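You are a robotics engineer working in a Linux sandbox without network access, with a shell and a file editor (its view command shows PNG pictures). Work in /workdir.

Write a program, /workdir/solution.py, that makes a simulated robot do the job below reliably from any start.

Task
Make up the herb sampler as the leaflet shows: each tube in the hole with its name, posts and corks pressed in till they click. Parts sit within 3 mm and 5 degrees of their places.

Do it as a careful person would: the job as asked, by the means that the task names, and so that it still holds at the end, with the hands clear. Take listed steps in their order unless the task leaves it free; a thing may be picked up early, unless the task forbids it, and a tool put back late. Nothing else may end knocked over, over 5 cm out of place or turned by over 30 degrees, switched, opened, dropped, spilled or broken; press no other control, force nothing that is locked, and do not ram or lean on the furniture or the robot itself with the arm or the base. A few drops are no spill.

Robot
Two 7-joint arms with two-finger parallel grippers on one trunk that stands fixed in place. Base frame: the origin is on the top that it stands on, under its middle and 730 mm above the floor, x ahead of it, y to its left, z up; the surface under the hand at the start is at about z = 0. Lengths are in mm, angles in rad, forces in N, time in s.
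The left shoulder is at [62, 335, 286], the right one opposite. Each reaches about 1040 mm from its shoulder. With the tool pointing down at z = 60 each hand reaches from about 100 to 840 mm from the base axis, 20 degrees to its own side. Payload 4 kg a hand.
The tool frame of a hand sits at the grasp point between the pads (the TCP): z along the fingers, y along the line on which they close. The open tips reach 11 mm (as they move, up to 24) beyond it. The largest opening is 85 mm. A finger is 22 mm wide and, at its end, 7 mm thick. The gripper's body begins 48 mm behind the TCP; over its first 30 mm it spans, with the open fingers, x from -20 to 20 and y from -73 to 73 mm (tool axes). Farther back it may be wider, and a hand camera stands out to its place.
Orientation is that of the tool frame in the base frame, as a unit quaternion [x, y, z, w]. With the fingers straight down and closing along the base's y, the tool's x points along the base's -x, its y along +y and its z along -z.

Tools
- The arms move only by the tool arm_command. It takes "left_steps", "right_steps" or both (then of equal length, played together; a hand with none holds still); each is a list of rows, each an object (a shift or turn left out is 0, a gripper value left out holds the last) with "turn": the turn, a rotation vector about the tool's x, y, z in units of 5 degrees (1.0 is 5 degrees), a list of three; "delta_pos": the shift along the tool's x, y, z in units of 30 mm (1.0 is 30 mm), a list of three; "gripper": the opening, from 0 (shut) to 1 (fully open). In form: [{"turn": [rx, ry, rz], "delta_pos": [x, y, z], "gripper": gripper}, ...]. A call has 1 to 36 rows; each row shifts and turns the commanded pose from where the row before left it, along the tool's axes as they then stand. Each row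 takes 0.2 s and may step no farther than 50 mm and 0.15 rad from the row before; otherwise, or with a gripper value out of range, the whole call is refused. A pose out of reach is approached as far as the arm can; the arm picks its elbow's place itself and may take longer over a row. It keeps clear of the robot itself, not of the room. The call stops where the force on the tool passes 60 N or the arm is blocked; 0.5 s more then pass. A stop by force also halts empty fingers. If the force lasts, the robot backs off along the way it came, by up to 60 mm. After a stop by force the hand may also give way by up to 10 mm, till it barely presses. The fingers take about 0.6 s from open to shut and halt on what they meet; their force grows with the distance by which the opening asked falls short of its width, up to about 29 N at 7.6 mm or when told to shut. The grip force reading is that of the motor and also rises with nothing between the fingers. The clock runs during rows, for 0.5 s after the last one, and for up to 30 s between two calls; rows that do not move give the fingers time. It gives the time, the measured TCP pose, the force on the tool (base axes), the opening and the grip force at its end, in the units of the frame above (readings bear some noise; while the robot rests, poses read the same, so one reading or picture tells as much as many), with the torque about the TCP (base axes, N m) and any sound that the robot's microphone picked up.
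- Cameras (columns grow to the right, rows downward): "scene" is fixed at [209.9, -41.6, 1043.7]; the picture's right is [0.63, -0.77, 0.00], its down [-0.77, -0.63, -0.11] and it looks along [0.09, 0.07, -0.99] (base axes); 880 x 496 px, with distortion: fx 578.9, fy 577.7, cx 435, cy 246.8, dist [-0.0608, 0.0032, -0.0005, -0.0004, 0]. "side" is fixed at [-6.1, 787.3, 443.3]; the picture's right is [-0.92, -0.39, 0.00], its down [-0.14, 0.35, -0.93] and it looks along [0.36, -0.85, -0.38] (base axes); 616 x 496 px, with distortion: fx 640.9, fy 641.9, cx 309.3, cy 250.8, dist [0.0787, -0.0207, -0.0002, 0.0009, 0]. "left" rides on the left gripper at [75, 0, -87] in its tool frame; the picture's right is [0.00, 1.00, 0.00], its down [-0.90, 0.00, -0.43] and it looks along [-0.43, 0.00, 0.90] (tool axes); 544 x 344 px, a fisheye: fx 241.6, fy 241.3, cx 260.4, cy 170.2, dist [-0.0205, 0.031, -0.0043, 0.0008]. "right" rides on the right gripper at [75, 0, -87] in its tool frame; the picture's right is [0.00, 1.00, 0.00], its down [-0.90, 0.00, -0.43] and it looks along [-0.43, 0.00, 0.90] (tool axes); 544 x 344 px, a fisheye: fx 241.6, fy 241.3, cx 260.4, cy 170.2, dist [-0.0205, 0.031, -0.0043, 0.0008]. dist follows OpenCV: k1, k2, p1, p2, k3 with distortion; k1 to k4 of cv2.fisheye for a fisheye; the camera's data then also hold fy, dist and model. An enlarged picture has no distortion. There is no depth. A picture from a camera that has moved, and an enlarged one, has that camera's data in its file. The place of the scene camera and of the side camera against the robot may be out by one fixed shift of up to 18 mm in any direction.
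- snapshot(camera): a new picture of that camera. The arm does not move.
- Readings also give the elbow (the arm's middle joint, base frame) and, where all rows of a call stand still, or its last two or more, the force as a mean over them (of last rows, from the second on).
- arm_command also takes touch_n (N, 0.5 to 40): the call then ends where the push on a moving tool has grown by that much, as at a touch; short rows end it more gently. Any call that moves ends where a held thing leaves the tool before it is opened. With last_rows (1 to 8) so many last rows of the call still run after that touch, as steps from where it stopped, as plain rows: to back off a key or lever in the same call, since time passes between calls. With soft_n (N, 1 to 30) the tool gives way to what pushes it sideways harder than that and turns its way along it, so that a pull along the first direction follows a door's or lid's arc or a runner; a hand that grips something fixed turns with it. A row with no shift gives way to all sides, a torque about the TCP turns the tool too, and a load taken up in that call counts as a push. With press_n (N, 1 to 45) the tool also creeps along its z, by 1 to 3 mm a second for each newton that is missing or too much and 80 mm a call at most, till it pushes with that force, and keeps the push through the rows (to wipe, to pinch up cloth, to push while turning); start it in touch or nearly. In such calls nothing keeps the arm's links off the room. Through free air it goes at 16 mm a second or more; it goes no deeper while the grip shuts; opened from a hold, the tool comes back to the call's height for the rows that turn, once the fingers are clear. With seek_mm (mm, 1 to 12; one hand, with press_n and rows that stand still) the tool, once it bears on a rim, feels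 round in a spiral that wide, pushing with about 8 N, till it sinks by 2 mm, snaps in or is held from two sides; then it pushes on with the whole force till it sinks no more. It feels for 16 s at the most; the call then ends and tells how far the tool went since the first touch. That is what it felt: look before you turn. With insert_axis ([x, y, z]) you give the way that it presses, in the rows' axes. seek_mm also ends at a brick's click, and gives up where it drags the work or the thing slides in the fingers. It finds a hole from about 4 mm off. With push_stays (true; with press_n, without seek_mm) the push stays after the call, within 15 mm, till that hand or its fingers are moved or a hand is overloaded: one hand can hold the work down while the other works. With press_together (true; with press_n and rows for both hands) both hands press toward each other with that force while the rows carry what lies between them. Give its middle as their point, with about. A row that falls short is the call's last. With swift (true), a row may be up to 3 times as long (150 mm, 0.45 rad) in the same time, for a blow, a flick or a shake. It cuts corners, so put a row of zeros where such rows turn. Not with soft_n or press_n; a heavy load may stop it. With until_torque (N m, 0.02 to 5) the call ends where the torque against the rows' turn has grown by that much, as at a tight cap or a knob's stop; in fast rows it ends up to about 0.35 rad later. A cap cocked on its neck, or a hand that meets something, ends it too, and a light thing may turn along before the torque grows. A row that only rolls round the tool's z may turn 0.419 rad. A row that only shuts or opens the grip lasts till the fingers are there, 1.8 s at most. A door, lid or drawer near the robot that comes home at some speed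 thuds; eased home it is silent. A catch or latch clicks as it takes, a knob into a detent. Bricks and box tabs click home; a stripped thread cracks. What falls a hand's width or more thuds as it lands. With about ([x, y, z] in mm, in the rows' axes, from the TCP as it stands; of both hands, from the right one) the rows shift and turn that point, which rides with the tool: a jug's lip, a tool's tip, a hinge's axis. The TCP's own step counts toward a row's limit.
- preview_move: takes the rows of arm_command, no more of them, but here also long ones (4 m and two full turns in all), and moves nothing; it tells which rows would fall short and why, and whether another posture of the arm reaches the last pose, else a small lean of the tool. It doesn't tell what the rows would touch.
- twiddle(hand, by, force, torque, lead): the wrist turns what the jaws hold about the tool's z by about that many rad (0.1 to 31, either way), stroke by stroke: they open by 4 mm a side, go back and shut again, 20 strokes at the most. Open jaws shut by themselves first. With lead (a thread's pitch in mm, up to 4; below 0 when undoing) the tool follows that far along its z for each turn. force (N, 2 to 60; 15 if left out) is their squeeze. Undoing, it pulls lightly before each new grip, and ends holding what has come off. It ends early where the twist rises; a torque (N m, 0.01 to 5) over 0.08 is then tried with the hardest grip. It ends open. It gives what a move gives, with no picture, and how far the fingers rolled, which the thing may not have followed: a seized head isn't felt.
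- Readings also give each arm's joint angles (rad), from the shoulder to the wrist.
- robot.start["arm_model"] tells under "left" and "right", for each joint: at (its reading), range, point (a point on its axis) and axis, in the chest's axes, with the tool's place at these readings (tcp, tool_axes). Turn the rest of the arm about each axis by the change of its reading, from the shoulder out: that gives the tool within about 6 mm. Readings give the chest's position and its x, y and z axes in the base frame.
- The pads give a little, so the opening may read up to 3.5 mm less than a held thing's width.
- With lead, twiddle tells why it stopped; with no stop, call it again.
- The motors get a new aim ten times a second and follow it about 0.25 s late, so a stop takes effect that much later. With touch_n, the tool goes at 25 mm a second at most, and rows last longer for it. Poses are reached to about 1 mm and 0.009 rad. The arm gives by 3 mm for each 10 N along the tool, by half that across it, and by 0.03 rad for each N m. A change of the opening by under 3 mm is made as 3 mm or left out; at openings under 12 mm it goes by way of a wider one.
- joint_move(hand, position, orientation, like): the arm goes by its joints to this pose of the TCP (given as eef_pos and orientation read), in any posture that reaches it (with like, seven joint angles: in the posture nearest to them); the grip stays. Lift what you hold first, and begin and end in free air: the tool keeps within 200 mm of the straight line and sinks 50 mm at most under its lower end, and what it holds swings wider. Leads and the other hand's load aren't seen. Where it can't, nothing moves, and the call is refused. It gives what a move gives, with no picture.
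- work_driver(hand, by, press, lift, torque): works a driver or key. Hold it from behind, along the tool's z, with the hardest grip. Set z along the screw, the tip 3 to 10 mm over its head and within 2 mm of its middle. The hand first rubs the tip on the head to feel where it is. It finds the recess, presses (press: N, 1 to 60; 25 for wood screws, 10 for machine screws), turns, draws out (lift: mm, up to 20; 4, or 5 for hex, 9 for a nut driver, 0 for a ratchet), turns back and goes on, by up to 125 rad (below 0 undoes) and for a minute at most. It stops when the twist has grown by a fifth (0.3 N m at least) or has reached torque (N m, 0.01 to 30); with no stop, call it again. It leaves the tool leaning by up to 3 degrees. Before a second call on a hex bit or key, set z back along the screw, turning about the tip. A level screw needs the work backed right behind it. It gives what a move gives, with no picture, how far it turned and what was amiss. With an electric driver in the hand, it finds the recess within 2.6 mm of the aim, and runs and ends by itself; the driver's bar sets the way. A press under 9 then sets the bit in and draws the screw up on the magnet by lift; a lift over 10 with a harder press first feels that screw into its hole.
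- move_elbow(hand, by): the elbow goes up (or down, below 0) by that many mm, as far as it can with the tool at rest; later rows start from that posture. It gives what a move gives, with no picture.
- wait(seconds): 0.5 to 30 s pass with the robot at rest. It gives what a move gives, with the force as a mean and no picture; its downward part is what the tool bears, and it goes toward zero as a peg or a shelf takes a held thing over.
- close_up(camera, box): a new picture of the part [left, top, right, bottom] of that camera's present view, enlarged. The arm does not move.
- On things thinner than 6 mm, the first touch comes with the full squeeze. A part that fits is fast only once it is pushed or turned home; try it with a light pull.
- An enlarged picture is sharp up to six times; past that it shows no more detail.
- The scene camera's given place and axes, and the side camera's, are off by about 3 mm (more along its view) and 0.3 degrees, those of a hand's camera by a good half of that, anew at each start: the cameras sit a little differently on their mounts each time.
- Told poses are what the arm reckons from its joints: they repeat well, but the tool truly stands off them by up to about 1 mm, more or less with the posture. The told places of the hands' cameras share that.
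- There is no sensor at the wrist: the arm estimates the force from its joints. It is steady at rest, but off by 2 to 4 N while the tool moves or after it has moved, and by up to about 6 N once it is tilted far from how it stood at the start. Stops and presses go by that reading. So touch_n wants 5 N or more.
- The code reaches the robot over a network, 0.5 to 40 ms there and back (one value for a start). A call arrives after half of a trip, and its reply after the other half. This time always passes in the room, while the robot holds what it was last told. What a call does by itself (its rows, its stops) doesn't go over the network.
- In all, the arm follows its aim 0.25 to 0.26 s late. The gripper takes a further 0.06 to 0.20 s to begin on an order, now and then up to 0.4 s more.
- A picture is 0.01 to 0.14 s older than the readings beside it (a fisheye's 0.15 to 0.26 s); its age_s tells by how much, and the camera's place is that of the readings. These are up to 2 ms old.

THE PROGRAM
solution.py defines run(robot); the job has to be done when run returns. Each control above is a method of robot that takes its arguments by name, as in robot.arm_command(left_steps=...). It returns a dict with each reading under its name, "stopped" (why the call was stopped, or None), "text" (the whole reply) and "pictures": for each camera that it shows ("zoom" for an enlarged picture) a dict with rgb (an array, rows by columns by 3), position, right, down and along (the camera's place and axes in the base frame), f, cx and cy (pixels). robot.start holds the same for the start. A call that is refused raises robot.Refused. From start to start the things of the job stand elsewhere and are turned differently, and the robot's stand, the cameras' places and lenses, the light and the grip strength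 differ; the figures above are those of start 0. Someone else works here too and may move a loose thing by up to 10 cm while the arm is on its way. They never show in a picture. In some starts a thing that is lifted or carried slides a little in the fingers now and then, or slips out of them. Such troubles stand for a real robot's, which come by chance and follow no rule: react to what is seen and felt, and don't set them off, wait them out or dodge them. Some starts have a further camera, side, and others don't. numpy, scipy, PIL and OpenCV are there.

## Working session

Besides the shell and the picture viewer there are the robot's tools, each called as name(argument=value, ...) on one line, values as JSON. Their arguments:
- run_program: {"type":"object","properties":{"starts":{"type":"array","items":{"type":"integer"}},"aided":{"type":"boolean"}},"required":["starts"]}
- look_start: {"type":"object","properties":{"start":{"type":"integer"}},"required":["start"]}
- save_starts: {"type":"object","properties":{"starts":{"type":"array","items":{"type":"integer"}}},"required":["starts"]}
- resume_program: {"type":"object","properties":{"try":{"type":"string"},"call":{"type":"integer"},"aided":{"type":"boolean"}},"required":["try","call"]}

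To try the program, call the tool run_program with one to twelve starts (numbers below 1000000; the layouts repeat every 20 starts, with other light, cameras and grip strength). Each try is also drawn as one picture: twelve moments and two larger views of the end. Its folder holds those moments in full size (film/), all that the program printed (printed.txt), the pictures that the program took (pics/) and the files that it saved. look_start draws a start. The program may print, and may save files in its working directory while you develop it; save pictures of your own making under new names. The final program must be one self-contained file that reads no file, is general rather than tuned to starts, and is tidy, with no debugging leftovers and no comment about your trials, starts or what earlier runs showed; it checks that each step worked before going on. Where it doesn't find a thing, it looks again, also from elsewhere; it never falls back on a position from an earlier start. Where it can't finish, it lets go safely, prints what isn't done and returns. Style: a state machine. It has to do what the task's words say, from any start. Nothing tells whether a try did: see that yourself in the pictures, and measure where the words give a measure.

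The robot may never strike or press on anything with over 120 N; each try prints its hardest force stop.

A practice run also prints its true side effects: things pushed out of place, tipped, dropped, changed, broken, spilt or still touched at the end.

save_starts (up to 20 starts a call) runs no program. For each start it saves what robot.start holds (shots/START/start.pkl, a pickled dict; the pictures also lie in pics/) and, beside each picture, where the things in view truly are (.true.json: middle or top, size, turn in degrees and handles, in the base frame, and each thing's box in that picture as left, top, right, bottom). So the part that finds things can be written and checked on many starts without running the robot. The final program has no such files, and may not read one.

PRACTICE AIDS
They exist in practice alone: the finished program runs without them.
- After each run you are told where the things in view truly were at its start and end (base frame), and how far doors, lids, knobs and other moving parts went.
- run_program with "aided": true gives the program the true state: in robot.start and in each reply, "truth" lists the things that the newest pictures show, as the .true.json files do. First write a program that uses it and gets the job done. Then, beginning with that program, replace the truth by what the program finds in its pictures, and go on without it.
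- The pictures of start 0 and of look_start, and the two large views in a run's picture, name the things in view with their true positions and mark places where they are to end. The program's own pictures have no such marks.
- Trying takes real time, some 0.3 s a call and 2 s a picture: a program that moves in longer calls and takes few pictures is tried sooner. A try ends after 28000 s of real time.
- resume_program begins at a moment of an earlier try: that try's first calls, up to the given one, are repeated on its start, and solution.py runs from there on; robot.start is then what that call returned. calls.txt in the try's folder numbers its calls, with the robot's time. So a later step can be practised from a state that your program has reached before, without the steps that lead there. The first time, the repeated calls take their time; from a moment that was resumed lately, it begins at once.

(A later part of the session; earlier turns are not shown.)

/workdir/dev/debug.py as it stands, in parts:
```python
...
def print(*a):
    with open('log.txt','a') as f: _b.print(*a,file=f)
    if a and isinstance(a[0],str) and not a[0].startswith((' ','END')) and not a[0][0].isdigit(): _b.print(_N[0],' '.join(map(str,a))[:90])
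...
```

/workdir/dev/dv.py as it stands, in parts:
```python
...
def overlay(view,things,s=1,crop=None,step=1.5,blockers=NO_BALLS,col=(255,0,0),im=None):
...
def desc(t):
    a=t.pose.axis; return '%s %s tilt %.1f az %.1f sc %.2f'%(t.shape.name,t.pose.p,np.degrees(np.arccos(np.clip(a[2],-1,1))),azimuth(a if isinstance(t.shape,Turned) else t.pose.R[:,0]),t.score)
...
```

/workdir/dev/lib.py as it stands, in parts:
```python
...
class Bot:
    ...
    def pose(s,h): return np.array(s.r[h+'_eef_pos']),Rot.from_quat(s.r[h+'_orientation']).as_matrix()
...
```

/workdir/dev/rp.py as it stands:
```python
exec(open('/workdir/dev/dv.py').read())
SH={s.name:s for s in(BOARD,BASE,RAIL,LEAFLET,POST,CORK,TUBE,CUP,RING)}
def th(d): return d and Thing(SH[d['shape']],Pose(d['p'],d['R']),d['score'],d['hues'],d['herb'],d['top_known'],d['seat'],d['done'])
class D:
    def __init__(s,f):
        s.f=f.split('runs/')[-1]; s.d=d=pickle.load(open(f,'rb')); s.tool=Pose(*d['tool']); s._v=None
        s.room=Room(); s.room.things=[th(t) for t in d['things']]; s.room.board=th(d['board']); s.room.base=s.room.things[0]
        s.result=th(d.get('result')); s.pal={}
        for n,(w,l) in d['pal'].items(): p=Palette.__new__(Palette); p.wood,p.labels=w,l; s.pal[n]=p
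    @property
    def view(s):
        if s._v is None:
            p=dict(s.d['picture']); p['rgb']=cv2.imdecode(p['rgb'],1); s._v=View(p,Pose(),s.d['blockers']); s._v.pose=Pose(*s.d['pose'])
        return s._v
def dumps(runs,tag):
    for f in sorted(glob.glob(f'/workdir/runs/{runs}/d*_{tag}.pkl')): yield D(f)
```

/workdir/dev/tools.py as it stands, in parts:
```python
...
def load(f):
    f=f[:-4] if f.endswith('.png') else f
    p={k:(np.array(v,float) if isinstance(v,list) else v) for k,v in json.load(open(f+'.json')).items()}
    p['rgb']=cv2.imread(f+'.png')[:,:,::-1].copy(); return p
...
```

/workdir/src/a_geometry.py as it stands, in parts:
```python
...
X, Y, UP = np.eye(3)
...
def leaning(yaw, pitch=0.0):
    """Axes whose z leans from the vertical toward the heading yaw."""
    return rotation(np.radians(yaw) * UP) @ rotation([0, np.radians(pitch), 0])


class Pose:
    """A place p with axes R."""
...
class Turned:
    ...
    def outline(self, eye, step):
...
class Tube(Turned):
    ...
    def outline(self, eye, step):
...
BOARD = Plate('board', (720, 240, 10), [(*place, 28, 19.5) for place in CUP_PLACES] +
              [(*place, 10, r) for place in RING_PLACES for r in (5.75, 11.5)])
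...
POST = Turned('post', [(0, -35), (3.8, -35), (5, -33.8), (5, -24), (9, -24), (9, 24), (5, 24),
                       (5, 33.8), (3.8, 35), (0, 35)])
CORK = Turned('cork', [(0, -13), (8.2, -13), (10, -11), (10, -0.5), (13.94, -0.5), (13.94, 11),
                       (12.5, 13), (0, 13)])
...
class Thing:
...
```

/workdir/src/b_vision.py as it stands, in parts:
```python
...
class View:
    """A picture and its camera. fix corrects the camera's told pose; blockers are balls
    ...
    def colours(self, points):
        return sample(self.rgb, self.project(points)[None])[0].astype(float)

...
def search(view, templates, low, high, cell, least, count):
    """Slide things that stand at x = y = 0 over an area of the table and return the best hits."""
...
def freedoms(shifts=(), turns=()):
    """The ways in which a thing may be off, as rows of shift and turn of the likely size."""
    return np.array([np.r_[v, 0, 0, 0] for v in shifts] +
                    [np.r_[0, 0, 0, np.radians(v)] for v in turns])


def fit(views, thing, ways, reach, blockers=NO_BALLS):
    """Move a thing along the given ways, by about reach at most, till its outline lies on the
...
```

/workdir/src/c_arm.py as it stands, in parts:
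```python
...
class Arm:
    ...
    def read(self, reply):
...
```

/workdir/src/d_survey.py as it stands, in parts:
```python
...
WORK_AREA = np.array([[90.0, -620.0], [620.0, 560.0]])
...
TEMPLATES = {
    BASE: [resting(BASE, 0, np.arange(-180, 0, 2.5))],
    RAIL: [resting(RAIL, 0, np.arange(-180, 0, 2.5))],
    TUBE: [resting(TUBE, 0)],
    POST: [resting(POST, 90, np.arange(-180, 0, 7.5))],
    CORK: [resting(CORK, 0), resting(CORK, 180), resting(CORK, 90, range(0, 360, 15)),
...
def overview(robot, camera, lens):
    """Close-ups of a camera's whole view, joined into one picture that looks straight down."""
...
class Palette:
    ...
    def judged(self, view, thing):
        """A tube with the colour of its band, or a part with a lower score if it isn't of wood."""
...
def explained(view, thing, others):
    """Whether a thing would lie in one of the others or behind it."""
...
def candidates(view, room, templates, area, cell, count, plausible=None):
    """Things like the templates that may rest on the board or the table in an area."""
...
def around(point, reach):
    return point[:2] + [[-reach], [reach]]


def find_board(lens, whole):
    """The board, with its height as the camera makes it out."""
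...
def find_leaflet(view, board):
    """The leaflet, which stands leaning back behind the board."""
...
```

View /workdir/pics/a.png

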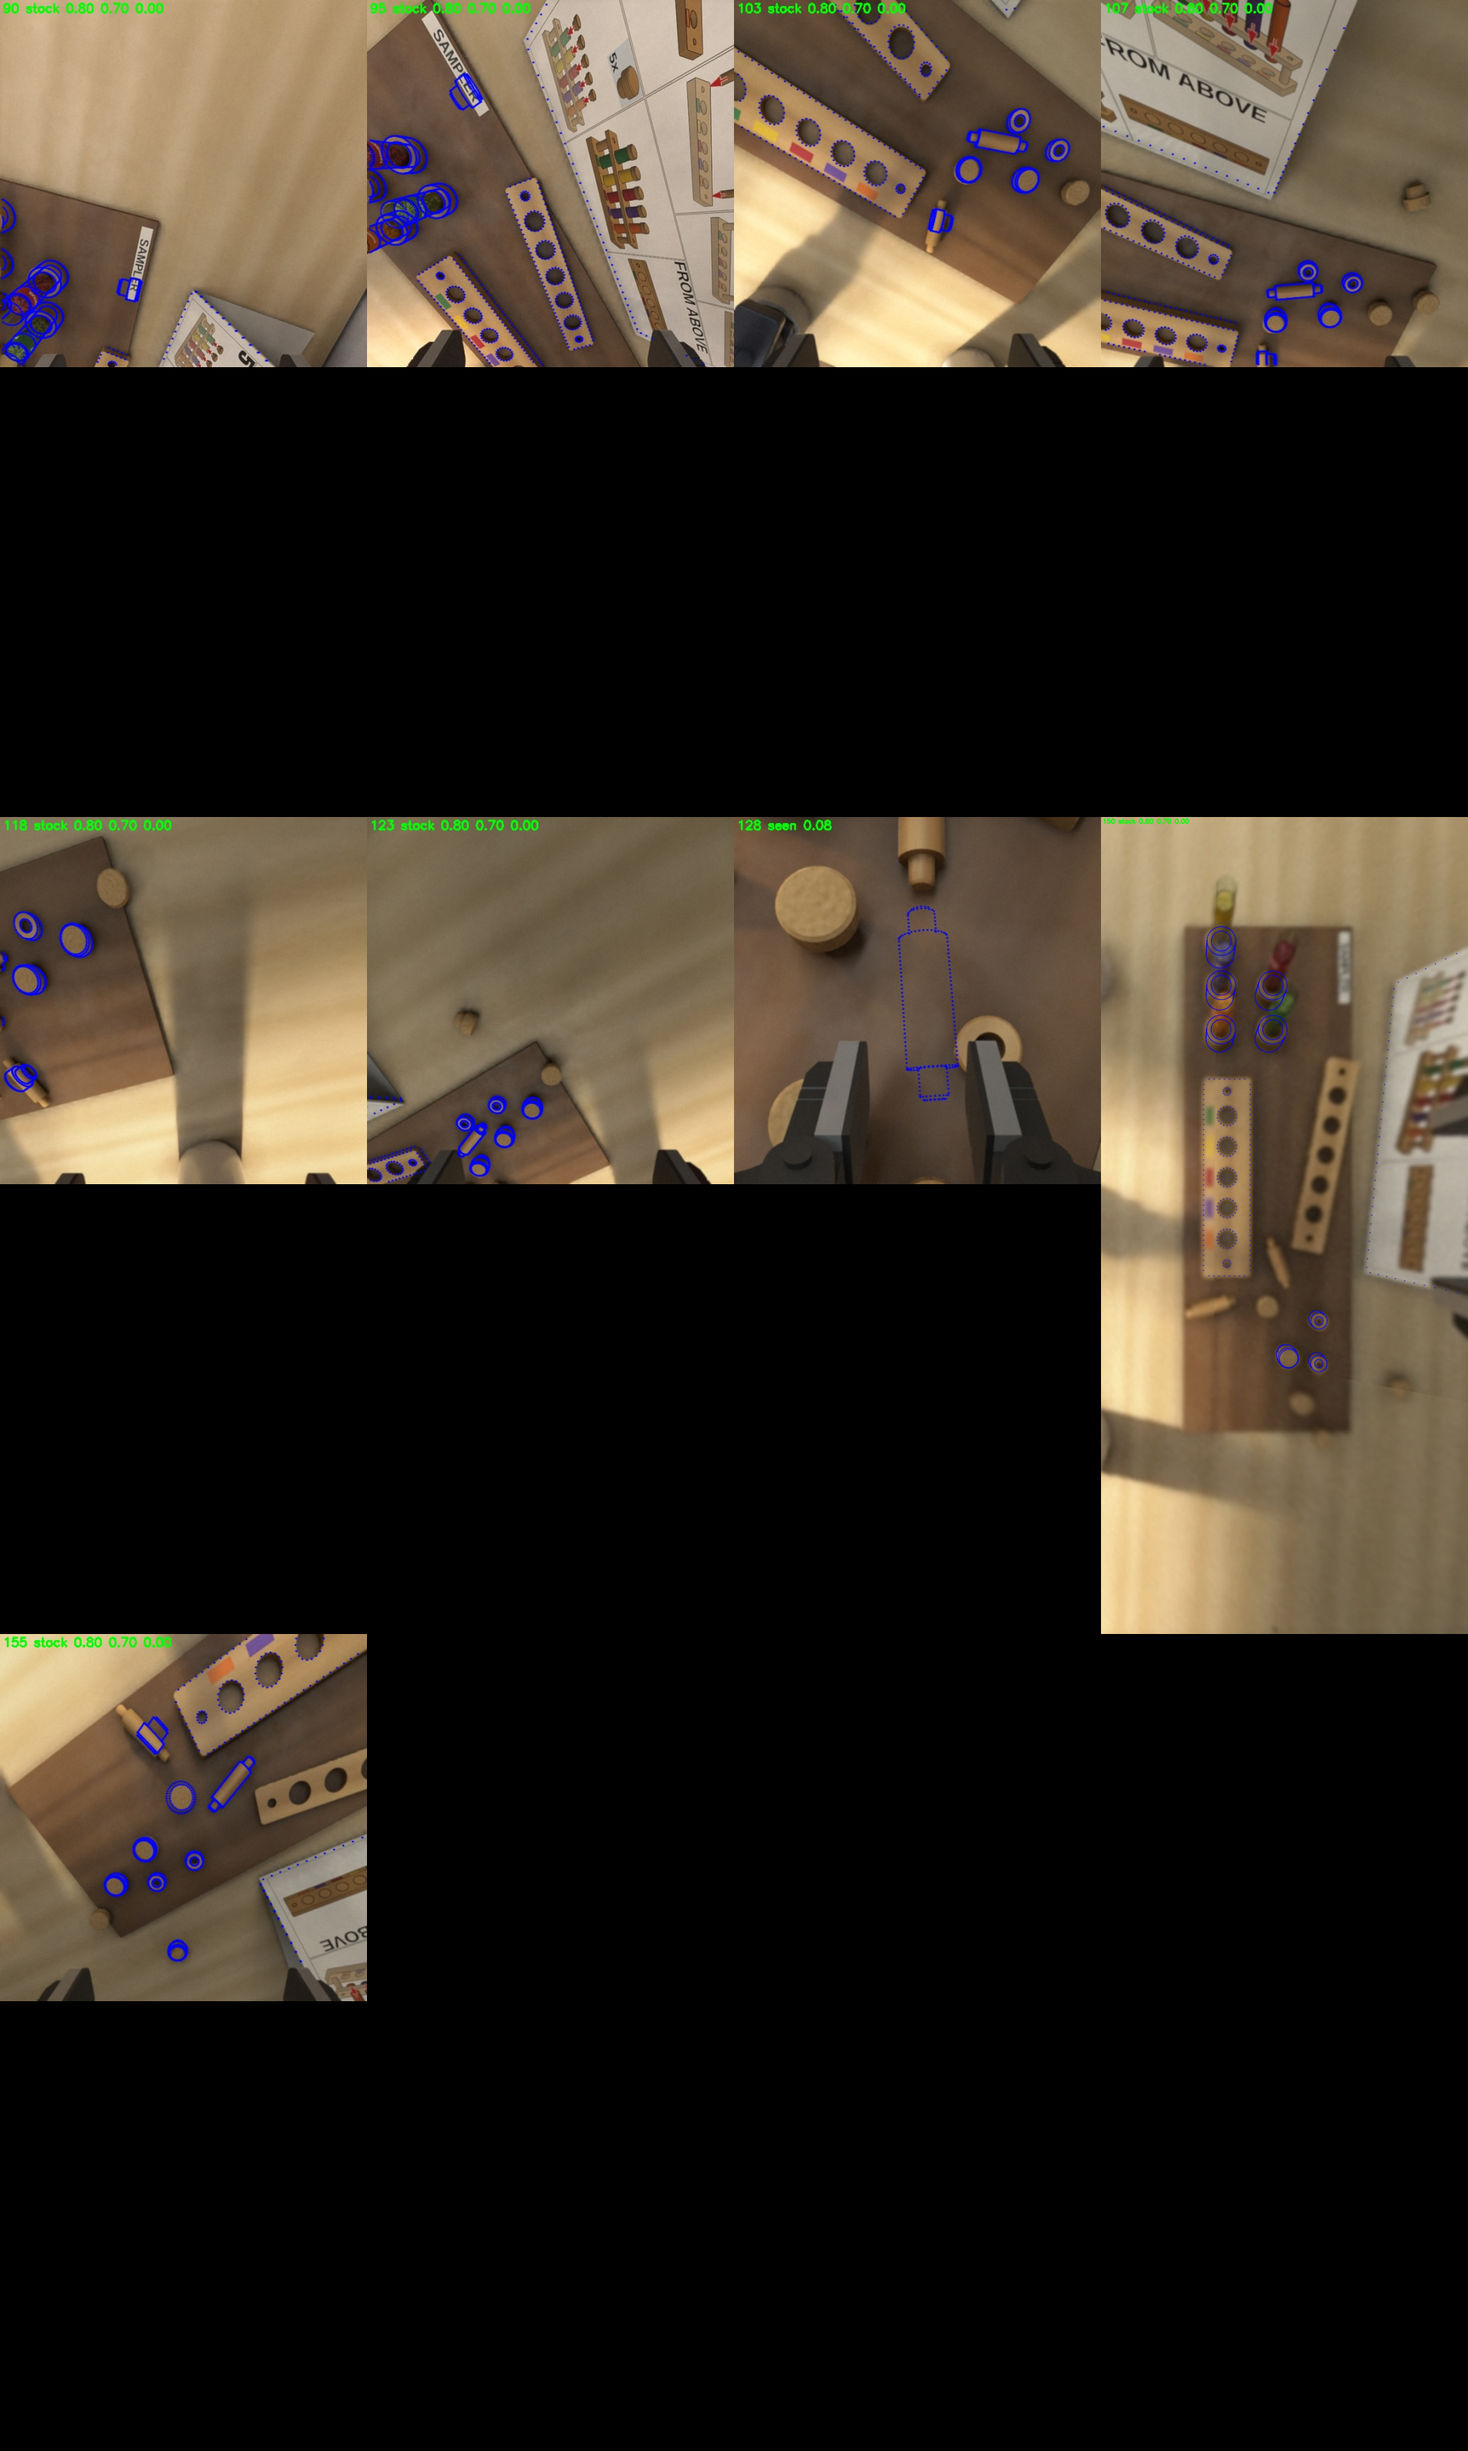

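```bash
cd /workdir && cat > /tmp/t15.py <<'E'
exec(open('/workdir/dev/rp.py').read())
for f in ('d007','d013'):
    d=D(f'/workdir/runs/038_start60/{f}_stock.pkl'); room=d.room; v=d.view; cam,area=d.d['args']; pal=d.pal[cam]
    print(f,cam,area.round().tolist(), 'wood',pal.wood)
    for t in sorted(candidates(v,room,TEMPLATES[POST],area,1.2,6),key=lambda t:-t.score):
        rim = t.outline(v.pose.p, 3)[0]; c=v.colours(0.7 * rim + 0.3 * t.pose.p)
        print('  ',desc(t),'%.2f'%pal.judged(v,t).score, np.median(c,0), explained(v,t,[o for o in room.things if o.shape not in (POST,CORK)]))
E
python3 /tmp/t15.py; cd runs; awk '/INJECT drop/{p=1} p' 038_start62/log.txt | grep -E "seen|plan|^[a-z_]+:|tube \[" | cut -c1-150 | awk '!s[$0]++' | head -50
```

```text
d007 right [[126.0, -235.0], [396.0, 35.0]] wood [ 0.28  0.05 -0.34]
   post [ 370.59 -151.64   18.6 ] tilt 90.0 az -69.3 sc 0.62 0.62 [116.  85.  52.] False
   post [244.83  21.84  18.99] tilt 90.0 az -90.8 sc 0.45 -0.05 [185.  89. 123.] True
   post [244.93 -21.54  19.02] tilt 90.0 az -89.1 sc 0.45 0.18 [187. 110.  93.] True
   post [ 247.49 -138.56   19.13] tilt 90.0 az -164.6 sc 0.45 0.45 [155. 114.  67.] False
   post [221.86  11.19  18.97] tilt 90.0 az -90.3 sc 0.39 0.39 [135.   96.   67.5] False
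   post [ 237.74 -145.31   18.98] tilt 90.0 az -155.2 sc 0.31 0.31 [163. 119.  68.] False
d013 right [[236.0, -287.0], [506.0, -17.0]] wood [ 0.28  0.05 -0.34]
   post [343.04 -78.38  18.62] tilt 90.0 az -69.7 sc 0.63 0.63 [115.  85.  53.] False
   post [ 247.05 -137.03   18.98] tilt 90.0 az -162.8 sc 0.49 0.49 [150. 114.  68.] False
   post [ 236.24 -140.44   18.93] tilt 90.0 az -161.9 sc 0.40 0.40 [154.5 116.   68. ] False
   post [339.01 -68.73  18.84] tilt 90.0 az -73.8 sc 0.37 0.37 [114.  84.  52.] False
   post [243.95 -58.82  19.08] tilt 90.0 az -90.4 sc 0.35 0.35 [168. 127.  91.] True
   post [ 277.13 -145.13   18.91] tilt 90.0 az -162.5 sc 0.32 0.32 [73. 58. 46.] False
INJECT drop tube [280.  33. 173.]
carry: a tube slipped out of the fingers
    tube [333.6 -15.   67.4] tilt 0.0 az 0 sc 0.46 [5. 2. 3. 5. 1.]
    tube [259.5 239.5  67.6] tilt 0.0 az 0 sc 0.55 [38. 22. 17. 38.  2.]
    tube [509.6 122.3  26.3] tilt 89.7 az -88 sc 0.58 [40. 40.  2. 40. 22.]
    tube [259.8 360.6  67.6] tilt 0.0 az 0 sc 0.55 [40.  4. 37. 40. 18.]
    plan 0.3 right [333.6 -15.  117.4] (-135,0) open 39 tube [333.6 -15.   67.4] tilt 0.0 az 0 sc 0.46 herb 3
    seen tube [349.6  -6.2  68. ] tilt 0.0 az 0 sc 0.26 moved [16.   8.8  0.5] [33. 14. 21. 33.  5.]
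approach: the tube is not where it was
    tube [259.8 239.7  67.6] tilt 0.0 az 0 sc 0.56 [40. 23. 18. 40.  1.]
    tube [259.7 299.8  67.6] tilt 0.0 az 0 sc 0.51 [40. 40. 40. 28. 40.]
    tube [508.3 118.    9.7] tilt 87.0 az -88 sc 0.62 [40. 40.  0. 40. 19.]
    tube [510.  105.4  41.5] tilt 93.5 az -88 sc 0.54 [40.  0. 40. 40. 22.]
    plan 1.3 left [262.8 238.9 117.1] (-195,-15) open 39 tube [259.8 239.7  67.6] tilt 0.0 az 0 sc 0.56 herb 4
    seen tube [260.6 239.7  68. ] tilt 0.0 az 0 sc 0.71 moved [ 0.8 -0.1  0.4] [40. 21. 20. 40.  1.]
    plan 1.1 left [263.3 238.1 117.5] (-210,-15) open 39 tube [260.6 239.7  68. ] tilt 0.0 az 0 sc 0.56 herb 4
    plan 1.7 left [262.8 299.8 117.1] (-180,-15) open 39 tube [259.7 299.8  67.6] tilt 0.0 az 0 sc 0.51 herb 3
    seen tube [261.3 299.6  68.1] tilt 0.0 az 0 sc 0.66 moved [ 1.6 -0.1  0.5] [40. 40. 40. 20. 40.]
    plan 1.6 left [264.3 298.8 117.6] (-195,-15) open 39 tube [261.3 299.6  68.1] tilt 0.0 az 0 sc 0.51 herb 3
    plan 20.1 right [511.6  64.4  53.4] (-88,15) open 39 tube [510.  105.4  41.5] tilt 93.5 az -88 sc 0.54 herb 1
    seen tube [508.  100.6  25.9] tilt 91.3 az -87 sc 0.57 moved [ -2.1  -4.8 -15.6] [40.  2. 40. 40. 24.]
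    plan 24.5 right [509.6  62.6  46.7] (-87,0) open 39 tube [508.  100.6  25.9] tilt 91.3 az -87 sc 0.54 herb 1
grasp: the fingers did not get hold of the tube
    tube [260.4 359.9  67.6] tilt 0.0 az 0 sc 0.60 [22.  3. 20. 22.  9.]
    tube [265.3 233.4  67.4] tilt 0.0 az 0 sc 0.50 [3. 1. 2. 3. 1.]
    plan 1.4 left [268.3 232.6 116.9] (-195,-15) open 39 tube [265.3 233.4  67.4] tilt 0.0 az 0 sc 0.50 herb 2
    seen tube [269.3 226.2  69.4] tilt 47.2 az 10 sc 0.26 moved [ 3.9 -7.2  1.9] [40. 13. 28. 40.  9.]
    tube [259.7 359.8  67.5] tilt 0.0 az 0 sc 0.65 [40.  4. 37. 40. 18.]
    tube [327.2 240.7  67.6] tilt 0.0 az 0 sc 0.62 [1. 0. 0. 1. 0.]
    plan 0.6 left [330.2 240.7 117.1] (-180,-15) open 39 tube [327.2 240.7  67.6] tilt 0.0 az 0 sc 0.62 herb 2
    seen tube [321.2 240.   67. ] tilt 0.0 az 0 sc 0.33 moved [-6.  -0.7 -0.6] [40. 14. 28. 40.  8.]
    tube [260.  359.7  67.6] tilt 0.0 az 0 sc 0.65 [40.  4. 37. 40. 18.]
    tube [340.6 240.5  67.5] tilt 0.0 az 0 sc 0.48 [6. 2. 4. 6. 1.]
    plan 0.5 left [343.6 241.3 117. ] (-165,-15) open 39 tube [340.6 240.5  67.5] tilt 0.0 az 0 sc 0.48 herb 2
    seen tube [324.8 250.1  67.3] tilt 0.0 az 0 sc 0.33 moved [-15.8   9.6  -0.1] [40. 16. 25. 40.  6.]
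    tube [259.8 359.6  67.6] tilt 0.0 az 0 sc 0.67 [40.  3. 38. 40. 18.]
    tube [514.1 116.4   1.4] tilt 86.6 az -89 sc 0.50 [40. 40.  1. 40. 20.]
    plan 1.7 left [262.8 360.4 117.1] (-165,-15) open 39 tube [259.8 359.6  67.6] tilt 0.0 az 0 sc 0.67 herb 1
    seen tube [261.1 359.8  67.9] tilt 0.0 az 0 sc 0.70 moved [1.3 0.2 0.4] [40.  3. 38. 40. 19.]
    plan 1.5 left [264.1 360.6 117.5] (-165,-15) open 39 tube [261.1 359.8  67.9] tilt 0.0 az 0 sc 0.67 herb 1
    plan None
choose: there is no way to grasp a tube
    tube [340.6 302.7  67.5] tilt 0.0 az 0 sc 0.48 [6. 2. 5. 6. 2.]
    plan 0.6 left [343.6 303.5 117. ] (-165,-15) open 39 tube [340.6 302.7  67.5] tilt 0.0 az 0 sc 0.48 herb 2
    seen tube [324.3 309.2  66.7] tilt 45.4 az 180 sc 0.33 moved [-16.4   6.5  -0.8] [40. 20. 22. 40.  2.]
    tube [514.3  94.8  -0.3] tilt 84.8 az -89 sc 0.47 [40.  1. 40. 40. 20.]
    tube [512.8 115.8  59.7] tilt 97.8 az -89 sc 0.47 [40.  0. 40. 40. 22.]
    plan 9.1 right [513.7  69.7  66.2] (-89,45) open 32 tube [512.8 115.8  59.7] tilt 97.8 az -89 sc 0.47 herb 2
    seen tube [511.4 118.9  12.1] tilt 87.7 az -88 sc 0.55 moved [ -1.4   3.1 -47.6] [40. 40.  1. 40. 21.]
    tube [330.8 311.4  67.5] tilt 0.0 az 0 sc 0.47 [6. 2. 5. 6. 2.]
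```

```bash
cd /workdir && sed -n 1,40p dev/ksim.py | cut -c1-220; ls runs/038_start66/*.pkl | tail -2; awk '/INJECT drop/{p=1} p' runs/038_start66/log.txt | grep -E "seen|plan|^[a-z_]+:|tube \[" | cut -c1-150 | awk '!s[$0]++' | tail -8;  awk '/INJECT drop/{p=1} p' runs/038_start77/log.txt | grep -E "seen tube|plan.*tube|plan None|^[a-z_]+:|tube \[|placing" | cut -c1-150 | head -40 | tail -24
```

```text
# kinematic dry run of the planner: python3 dev/ksim.py first last [v]
import os; os.environ['OMP_NUM_THREADS']=os.environ['OPENBLAS_NUM_THREADS']='1'
exec(open('/workdir/dev/dv.py').read())
cv2.setNumThreads(1)
class Sim:
    class Refused(Exception): pass
    def __init__(s,S):
        s.start=S; s.ch={h:Chain(S['arm_model'][h],S['chest position']) for h in('left','right')}
        s.q={h:np.array(S[h+'_joint angles'],float) for h in s.ch}; s.w={h:85. for h in s.ch}; s.worst=(99,); s.job=None; s.n=0; s.jm=0; s.t=0
        s.start={**S,**s.reply()}
    def reply(s):
        r={'stopped':None,'text':''}
        for h,c in s.ch.items():
            P,A,T=c.forward(s.q[h]); r.update({h+'_eef_pos':T.p,h+'_orientation':Rotation.from_matrix(T.R).as_quat(),h+'_joint angles':s.q[h],h+'_elbow':P[3],h+'_gripper_width':s.w[h]})
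        return r
    def solve(s,h,q,pose,n=4):
        c=s.ch[h]; lo,hi=c.limits.T+[[.05],[-.05]]
        for _ in range(n):
            P,A,T=c.forward(q); J=np.c_[np.cross(A,T.p-P),A*300].T; g=np.r_[pose.p-T.p,300*rotation_vector(pose.R@T.R.T)]
            if norm(g)<.3: break
            d=J.T@np.linalg.solve(J@J.T+25*np.eye(6),g); out=(q+d<lo)|(q+d>hi)
            if out.any():
                d0=(np.clip(q+d,lo,hi)-q)*out; J2=J*~out; d=d0+J2.T@np.linalg.solve(J2@J2.T+25*np.eye(6),g-J@d0)
            q=np.clip(q+d*min(1,.4/max(abs(d).max(),1e-9)),lo,hi)
        return q,max(c.forward(q)[2].apart(pose)*np.array([1,2]))
    def note(s,h,q):
        room=s.job.room
        if room.board:
            arm=[a for a in room.arms if a.name==h][0]; P,A,T=s.ch[h].forward(q)
            b=s.ch[h].link_balls(P[3][None],*stacked([T])); b[...,3]=60
            g=min(room.fixed_clearance(b,arm)[0],room.clearance(b)[0])
            if g<s.worst[0]: s.worst=(round(g),h,T.p.round(),np.round(tool_angles(T.R)),P[3].round())
    def play(s,k,note):
        h='left' if 'left_steps' in k else 'right'; q=s.q[h]; pose=s.ch[h].forward(q)[2]; bad=False
        for r in k[h+'_steps']:
            if 'gripper' in r and note: s.w[h]=85*r['gripper']
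            pose=pose@Pose(30*np.array(r.get('delta_pos',[0,0,0])),rotation(np.radians(5)*np.array(r.get('turn',[0,0,0.]))))
            q,e=s.solve(h,q,pose); bad|=e>3
            if note: s.note(h,q); s.t+=.2
        return h,q,bad
runs/038_start66/d057_stock.pkl
runs/038_start66/d058_seen.pkl
    plan 3.2 left [455.3  83.5  51.9] (-89,38) open 39 tube [454.7 128.9  38.1] tilt 91.3 az -89 sc 0.59 herb 0
    seen tube [464.5 127.9  12.1] tilt 87.7 az -90 sc 0.60 moved [  9.8  -0.9 -25.9] [ 1. 40. 40. 40. 40.]
    tube [454.8 128.9  37.8] tilt 91.4 az -89 sc 0.58 [ 0. 40. 40. 40. 40.]
    plan 3.2 left [455.5  83.6  51.5] (-89,38) open 39 tube [454.8 128.9  37.8] tilt 91.4 az -89 sc 0.58 herb 0
    seen tube [464.3 127.7  12.1] tilt 87.6 az -90 sc 0.60 moved [  9.5  -1.2 -25.7] [ 6. 40. 40. 40. 40.]
    tube [455.1 128.9  37.1] tilt 91.4 az -89 sc 0.59 [ 0. 40. 40. 40. 40.]
    plan 3.2 left [455.8  83.6  50.8] (-89,38) open 39 tube [455.1 128.9  37.1] tilt 91.4 az -89 sc 0.59 herb 0
    seen tube [464.3 127.7  12.2] tilt 87.5 az -90 sc 0.60 moved [  9.2  -1.2 -24.9] [ 0. 40. 40. 40. 40.]
    seen tube [211.4 299.9  67.9] tilt 0.0 az 0 sc 0.55 moved [ 1.6 -1.6  0.4] [40. 40. 40. 13. 40.]
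    plan 5.0 left [218.5 298.  115.3] (-195,-38) open 39 tube [211.4 299.9  67.9] tilt 0.0 az 0 sc 0.58 herb 3
    placing 3.2 seat 3 [227.8  -0.7 125.2] (-180,-38)
    plan 3.8 left [215.5 362.9 115.9] (-165,-30) open 39 tube [209.8 361.4  67.6] tilt 0.0 az 0 sc 0.66 herb 1
    seen tube [210.7 360.3  67.9] tilt 0.0 az 0 sc 0.65 moved [ 0.9 -1.1  0.3] [40.  4. 40. 40. 20.]
    plan 3.7 left [216.4 361.8 116.2] (-165,-30) open 39 tube [210.7 360.3  67.9] tilt 0.0 az 0 sc 0.66 herb 1
    placing 1.6 seat 1 [220.6  77.1 126.7] (90,-30)
    plan None
choose: there is no way to grasp a tube
    tube [310.2 290.4  35.7] tilt 105.8 az 52 sc 0.54 [ 0. 40. 40. 40. 40.]
    plan 7.0 left [343.9 333.3  33.4] (52,52) open 39 tube [310.2 290.4  35.7] tilt 105.8 az 52 sc 0.54 herb 0
    seen tube [309.3 288.5  37.9] tilt 105.0 az 52 sc 0.48 moved [-0.9 -1.8  2.3] [ 2. 40. 40. 40. 40.]
    plan 6.8 left [343.1 331.7  36.3] (52,52) open 39 tube [309.3 288.5  37.9] tilt 105.0 az 52 sc 0.54 herb 0
    placing 3.1 seat 0 [230.2 135.9 131.7] (-135,-53)
    placing 2.9 seat 0 [229.5 134.6 133. ] (-135,-51)
    placing 2.9 seat 0 [229.4 134.2 133.3] (-135,-51)
    placing 2.9 seat 0 [229.2 134.5 133.4] (-135,-51)
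    placing 2.9 seat None [336.3  41.9 122.5] (-120,-51)
    plan 0.8 left [332.9  32.5 117. ] (-150,-15) open 39 tube [330.2  31.   67.5] tilt 0.0 az 0 sc 0.51 herb 0
    seen tube [334.7  39.4  67.6] tilt 0.0 az 0 sc 0.69 moved [4.6 8.4 0.1] [ 9. 40. 40. 40. 40.]
    plan 0.7 left [337.4  41.  117.1] (-150,-15) open 39 tube [334.7  39.4  67.6] tilt 0.0 az 0 sc 0.51 herb 0
    placing 0.6 seat 0 [220.2 121.6 127.1] (90,-15)
    placing 0.3 seat 4 [222.5 -37.6 158.4] (-120,-15)
    placing 0.5 seat 2 [221.7  38.4 158.6] (-240,-15)
```

```bash
cd /workdir && cat dev/setup.py | cut -c1-240; ls runs/038_start63/pics | head -50 | tr '\n' ' '
```

```text
# replay the scene pictures of a run's set_up
exec(open('/workdir/dev/dv.py').read())
class Replay:
    def __init__(s,run):
        fs=sorted(glob.glob(f'/workdir/runs/{run}/pics/*.png'),key=lambda f:int(os.path.basename(f).split('_')[0]))
        k=next(i for i,f in enumerate(fs) if f.endswith('_scene.png') and not os.path.basename(f).startswith('000'))
        s.scene=load(fs[k]); s.fs=fs[k+1:]
    def close_up(s,camera,box): return {'pictures':{'zoom':load(s.fs.pop(0))}}
def pictures(run):
    r=Replay(run); return r.scene,overview(r,"scene",View(r.scene))
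000_left.json 000_left.png 000_right.json 000_right.png 000_scene.json 000_scene.png 000_side.json 000_side.png 018_left.json 018_left.png 019_zoom.json 019_zoom.png 020_zoom.json 020_zoom.png 021_zoom.json 021_zoom.png 022_zoom.json 022_zoom.png 023_zoom.json 023_zoom.png 024_zoom.json 024_zoom.png 025_zoom.json 025_zoom.png 026_zoom.json 026_zoom.png 027_zoom.json 027_zoom.png 028_zoom.json 028_zoom.png 029_zoom.json 029_zoom.png 030_zoom.json 030_zoom.png 037_scene.json 037_scene.png 038_zoom.json 038_zoom.png 039_zoom.json 039_zoom.png 040_zoom.json 040_zoom.png 041_zoom.json 041_zoom.png 042_zoom.json 042_zoom.png 043_zoom.json 043_zoom.png 044_zoom.json 044_zoom.png 
```

```bash
cd /workdir && cat > /tmp/t16.py <<'E'
exec(open('/workdir/dev/setup.py').read())
class RH(Replay):
    def __init__(s,run):
        fs=sorted(glob.glob(f'/workdir/runs/{run}/pics/*.png'),key=lambda f:int(os.path.basename(f).split('_')[0]))
        k=next(i for i,f in enumerate(fs) if f.endswith('_left.png') and not os.path.basename(f).startswith('000'))
        s.scene=load(fs[k]); s.fs=fs[k+1:]
ims=[]
for n in (60,62,63,66,72):
    r=RH(f'038_start{n}'); lens=View(r.scene); whole=View(overview(r,'left',lens))
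    templates = [Thing(BOARD, Pose(BOARD.top * UP, leaning(yaw))) for yaw in range(50, 131, 2)]
    hits = search(lens, templates, *around(WORK_AREA.mean(0), 300), 4, 0.3, 3)
    b=find_board(lens,whole); print(n,[h.pose.p for h in hits],b and desc(b))
    if b:
        print('   lens',desc(fit([lens],b,freedoms([2*X,2*Y,2*UP],[.3*UP]),5)))
        l=find_leaflet(lens,b); print('   ',l and desc(l))
    if n in (63,66): ims.append(overlay(lens,[b] if b else [],1))
cv2.imwrite('/workdir/pics/a.png',np.hstack(ims))
E
python3 /tmp/t16.py
```

```text
60 [array([327.,  38.,   5.]), array([327., -22.,   5.]), array([327.,  98.,   5.])] board [330.02  37.61   1.09] tilt 0.0 az 89.8 sc 0.51
   lens board [329.68  37.29  -0.04] tilt 0.0 az 90.1 sc 0.73
    leaflet [564.44 105.25 132.  ] tilt 62.0 az 83.9 sc 0.75
62 [array([327.,  38.,   5.]), array([327.,  98.,   5.]), array([327., -22.,   5.])] board [329.79  37.57   5.38] tilt 0.0 az 90.3 sc 0.53
   lens board [329.24  37.29   4.14] tilt 0.0 az 90.2 sc 0.76
    leaflet [599.47  63.19 132.  ] tilt 62.0 az 92.9 sc 0.67
63 [array([327.,  86.,   5.]), array([327.,  26.,   5.]), array([327., 146.,   5.])] board [329.87  87.94  -0.32] tilt 0.0 az 90.0 sc 0.45
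   lens board [329.3   87.23  -0.16] tilt 0.0 az 90.1 sc 0.67
    leaflet [583.81 159.54 132.  ] tilt 62.0 az 95.8 sc 0.74
66 [array([323.,  38.,   5.]), array([327., -14.,   5.]), array([327.,  94.,   5.])] board [327.11  38.25   4.03] tilt 0.0 az 89.7 sc 0.35
   lens board [326.68  37.47   4.07] tilt 0.0 az 89.8 sc 0.62
    leaflet [560.97 -33.41 132.  ] tilt 62.0 az 89.8 sc 0.70
72 [array([327., -62.,   5.]), array([327.,  -2.,   5.]), array([ 327., -118.,    5.])] board [329.4  -60.62   5.85] tilt 0.0 az 89.8 sc 0.51
   lens board [329.25 -61.36   4.5 ] tilt 0.0 az 89.9 sc 0.76
    leaflet [ 578.98 -119.84  132.  ] tilt 62.0 az 87.4 sc 0.69
```

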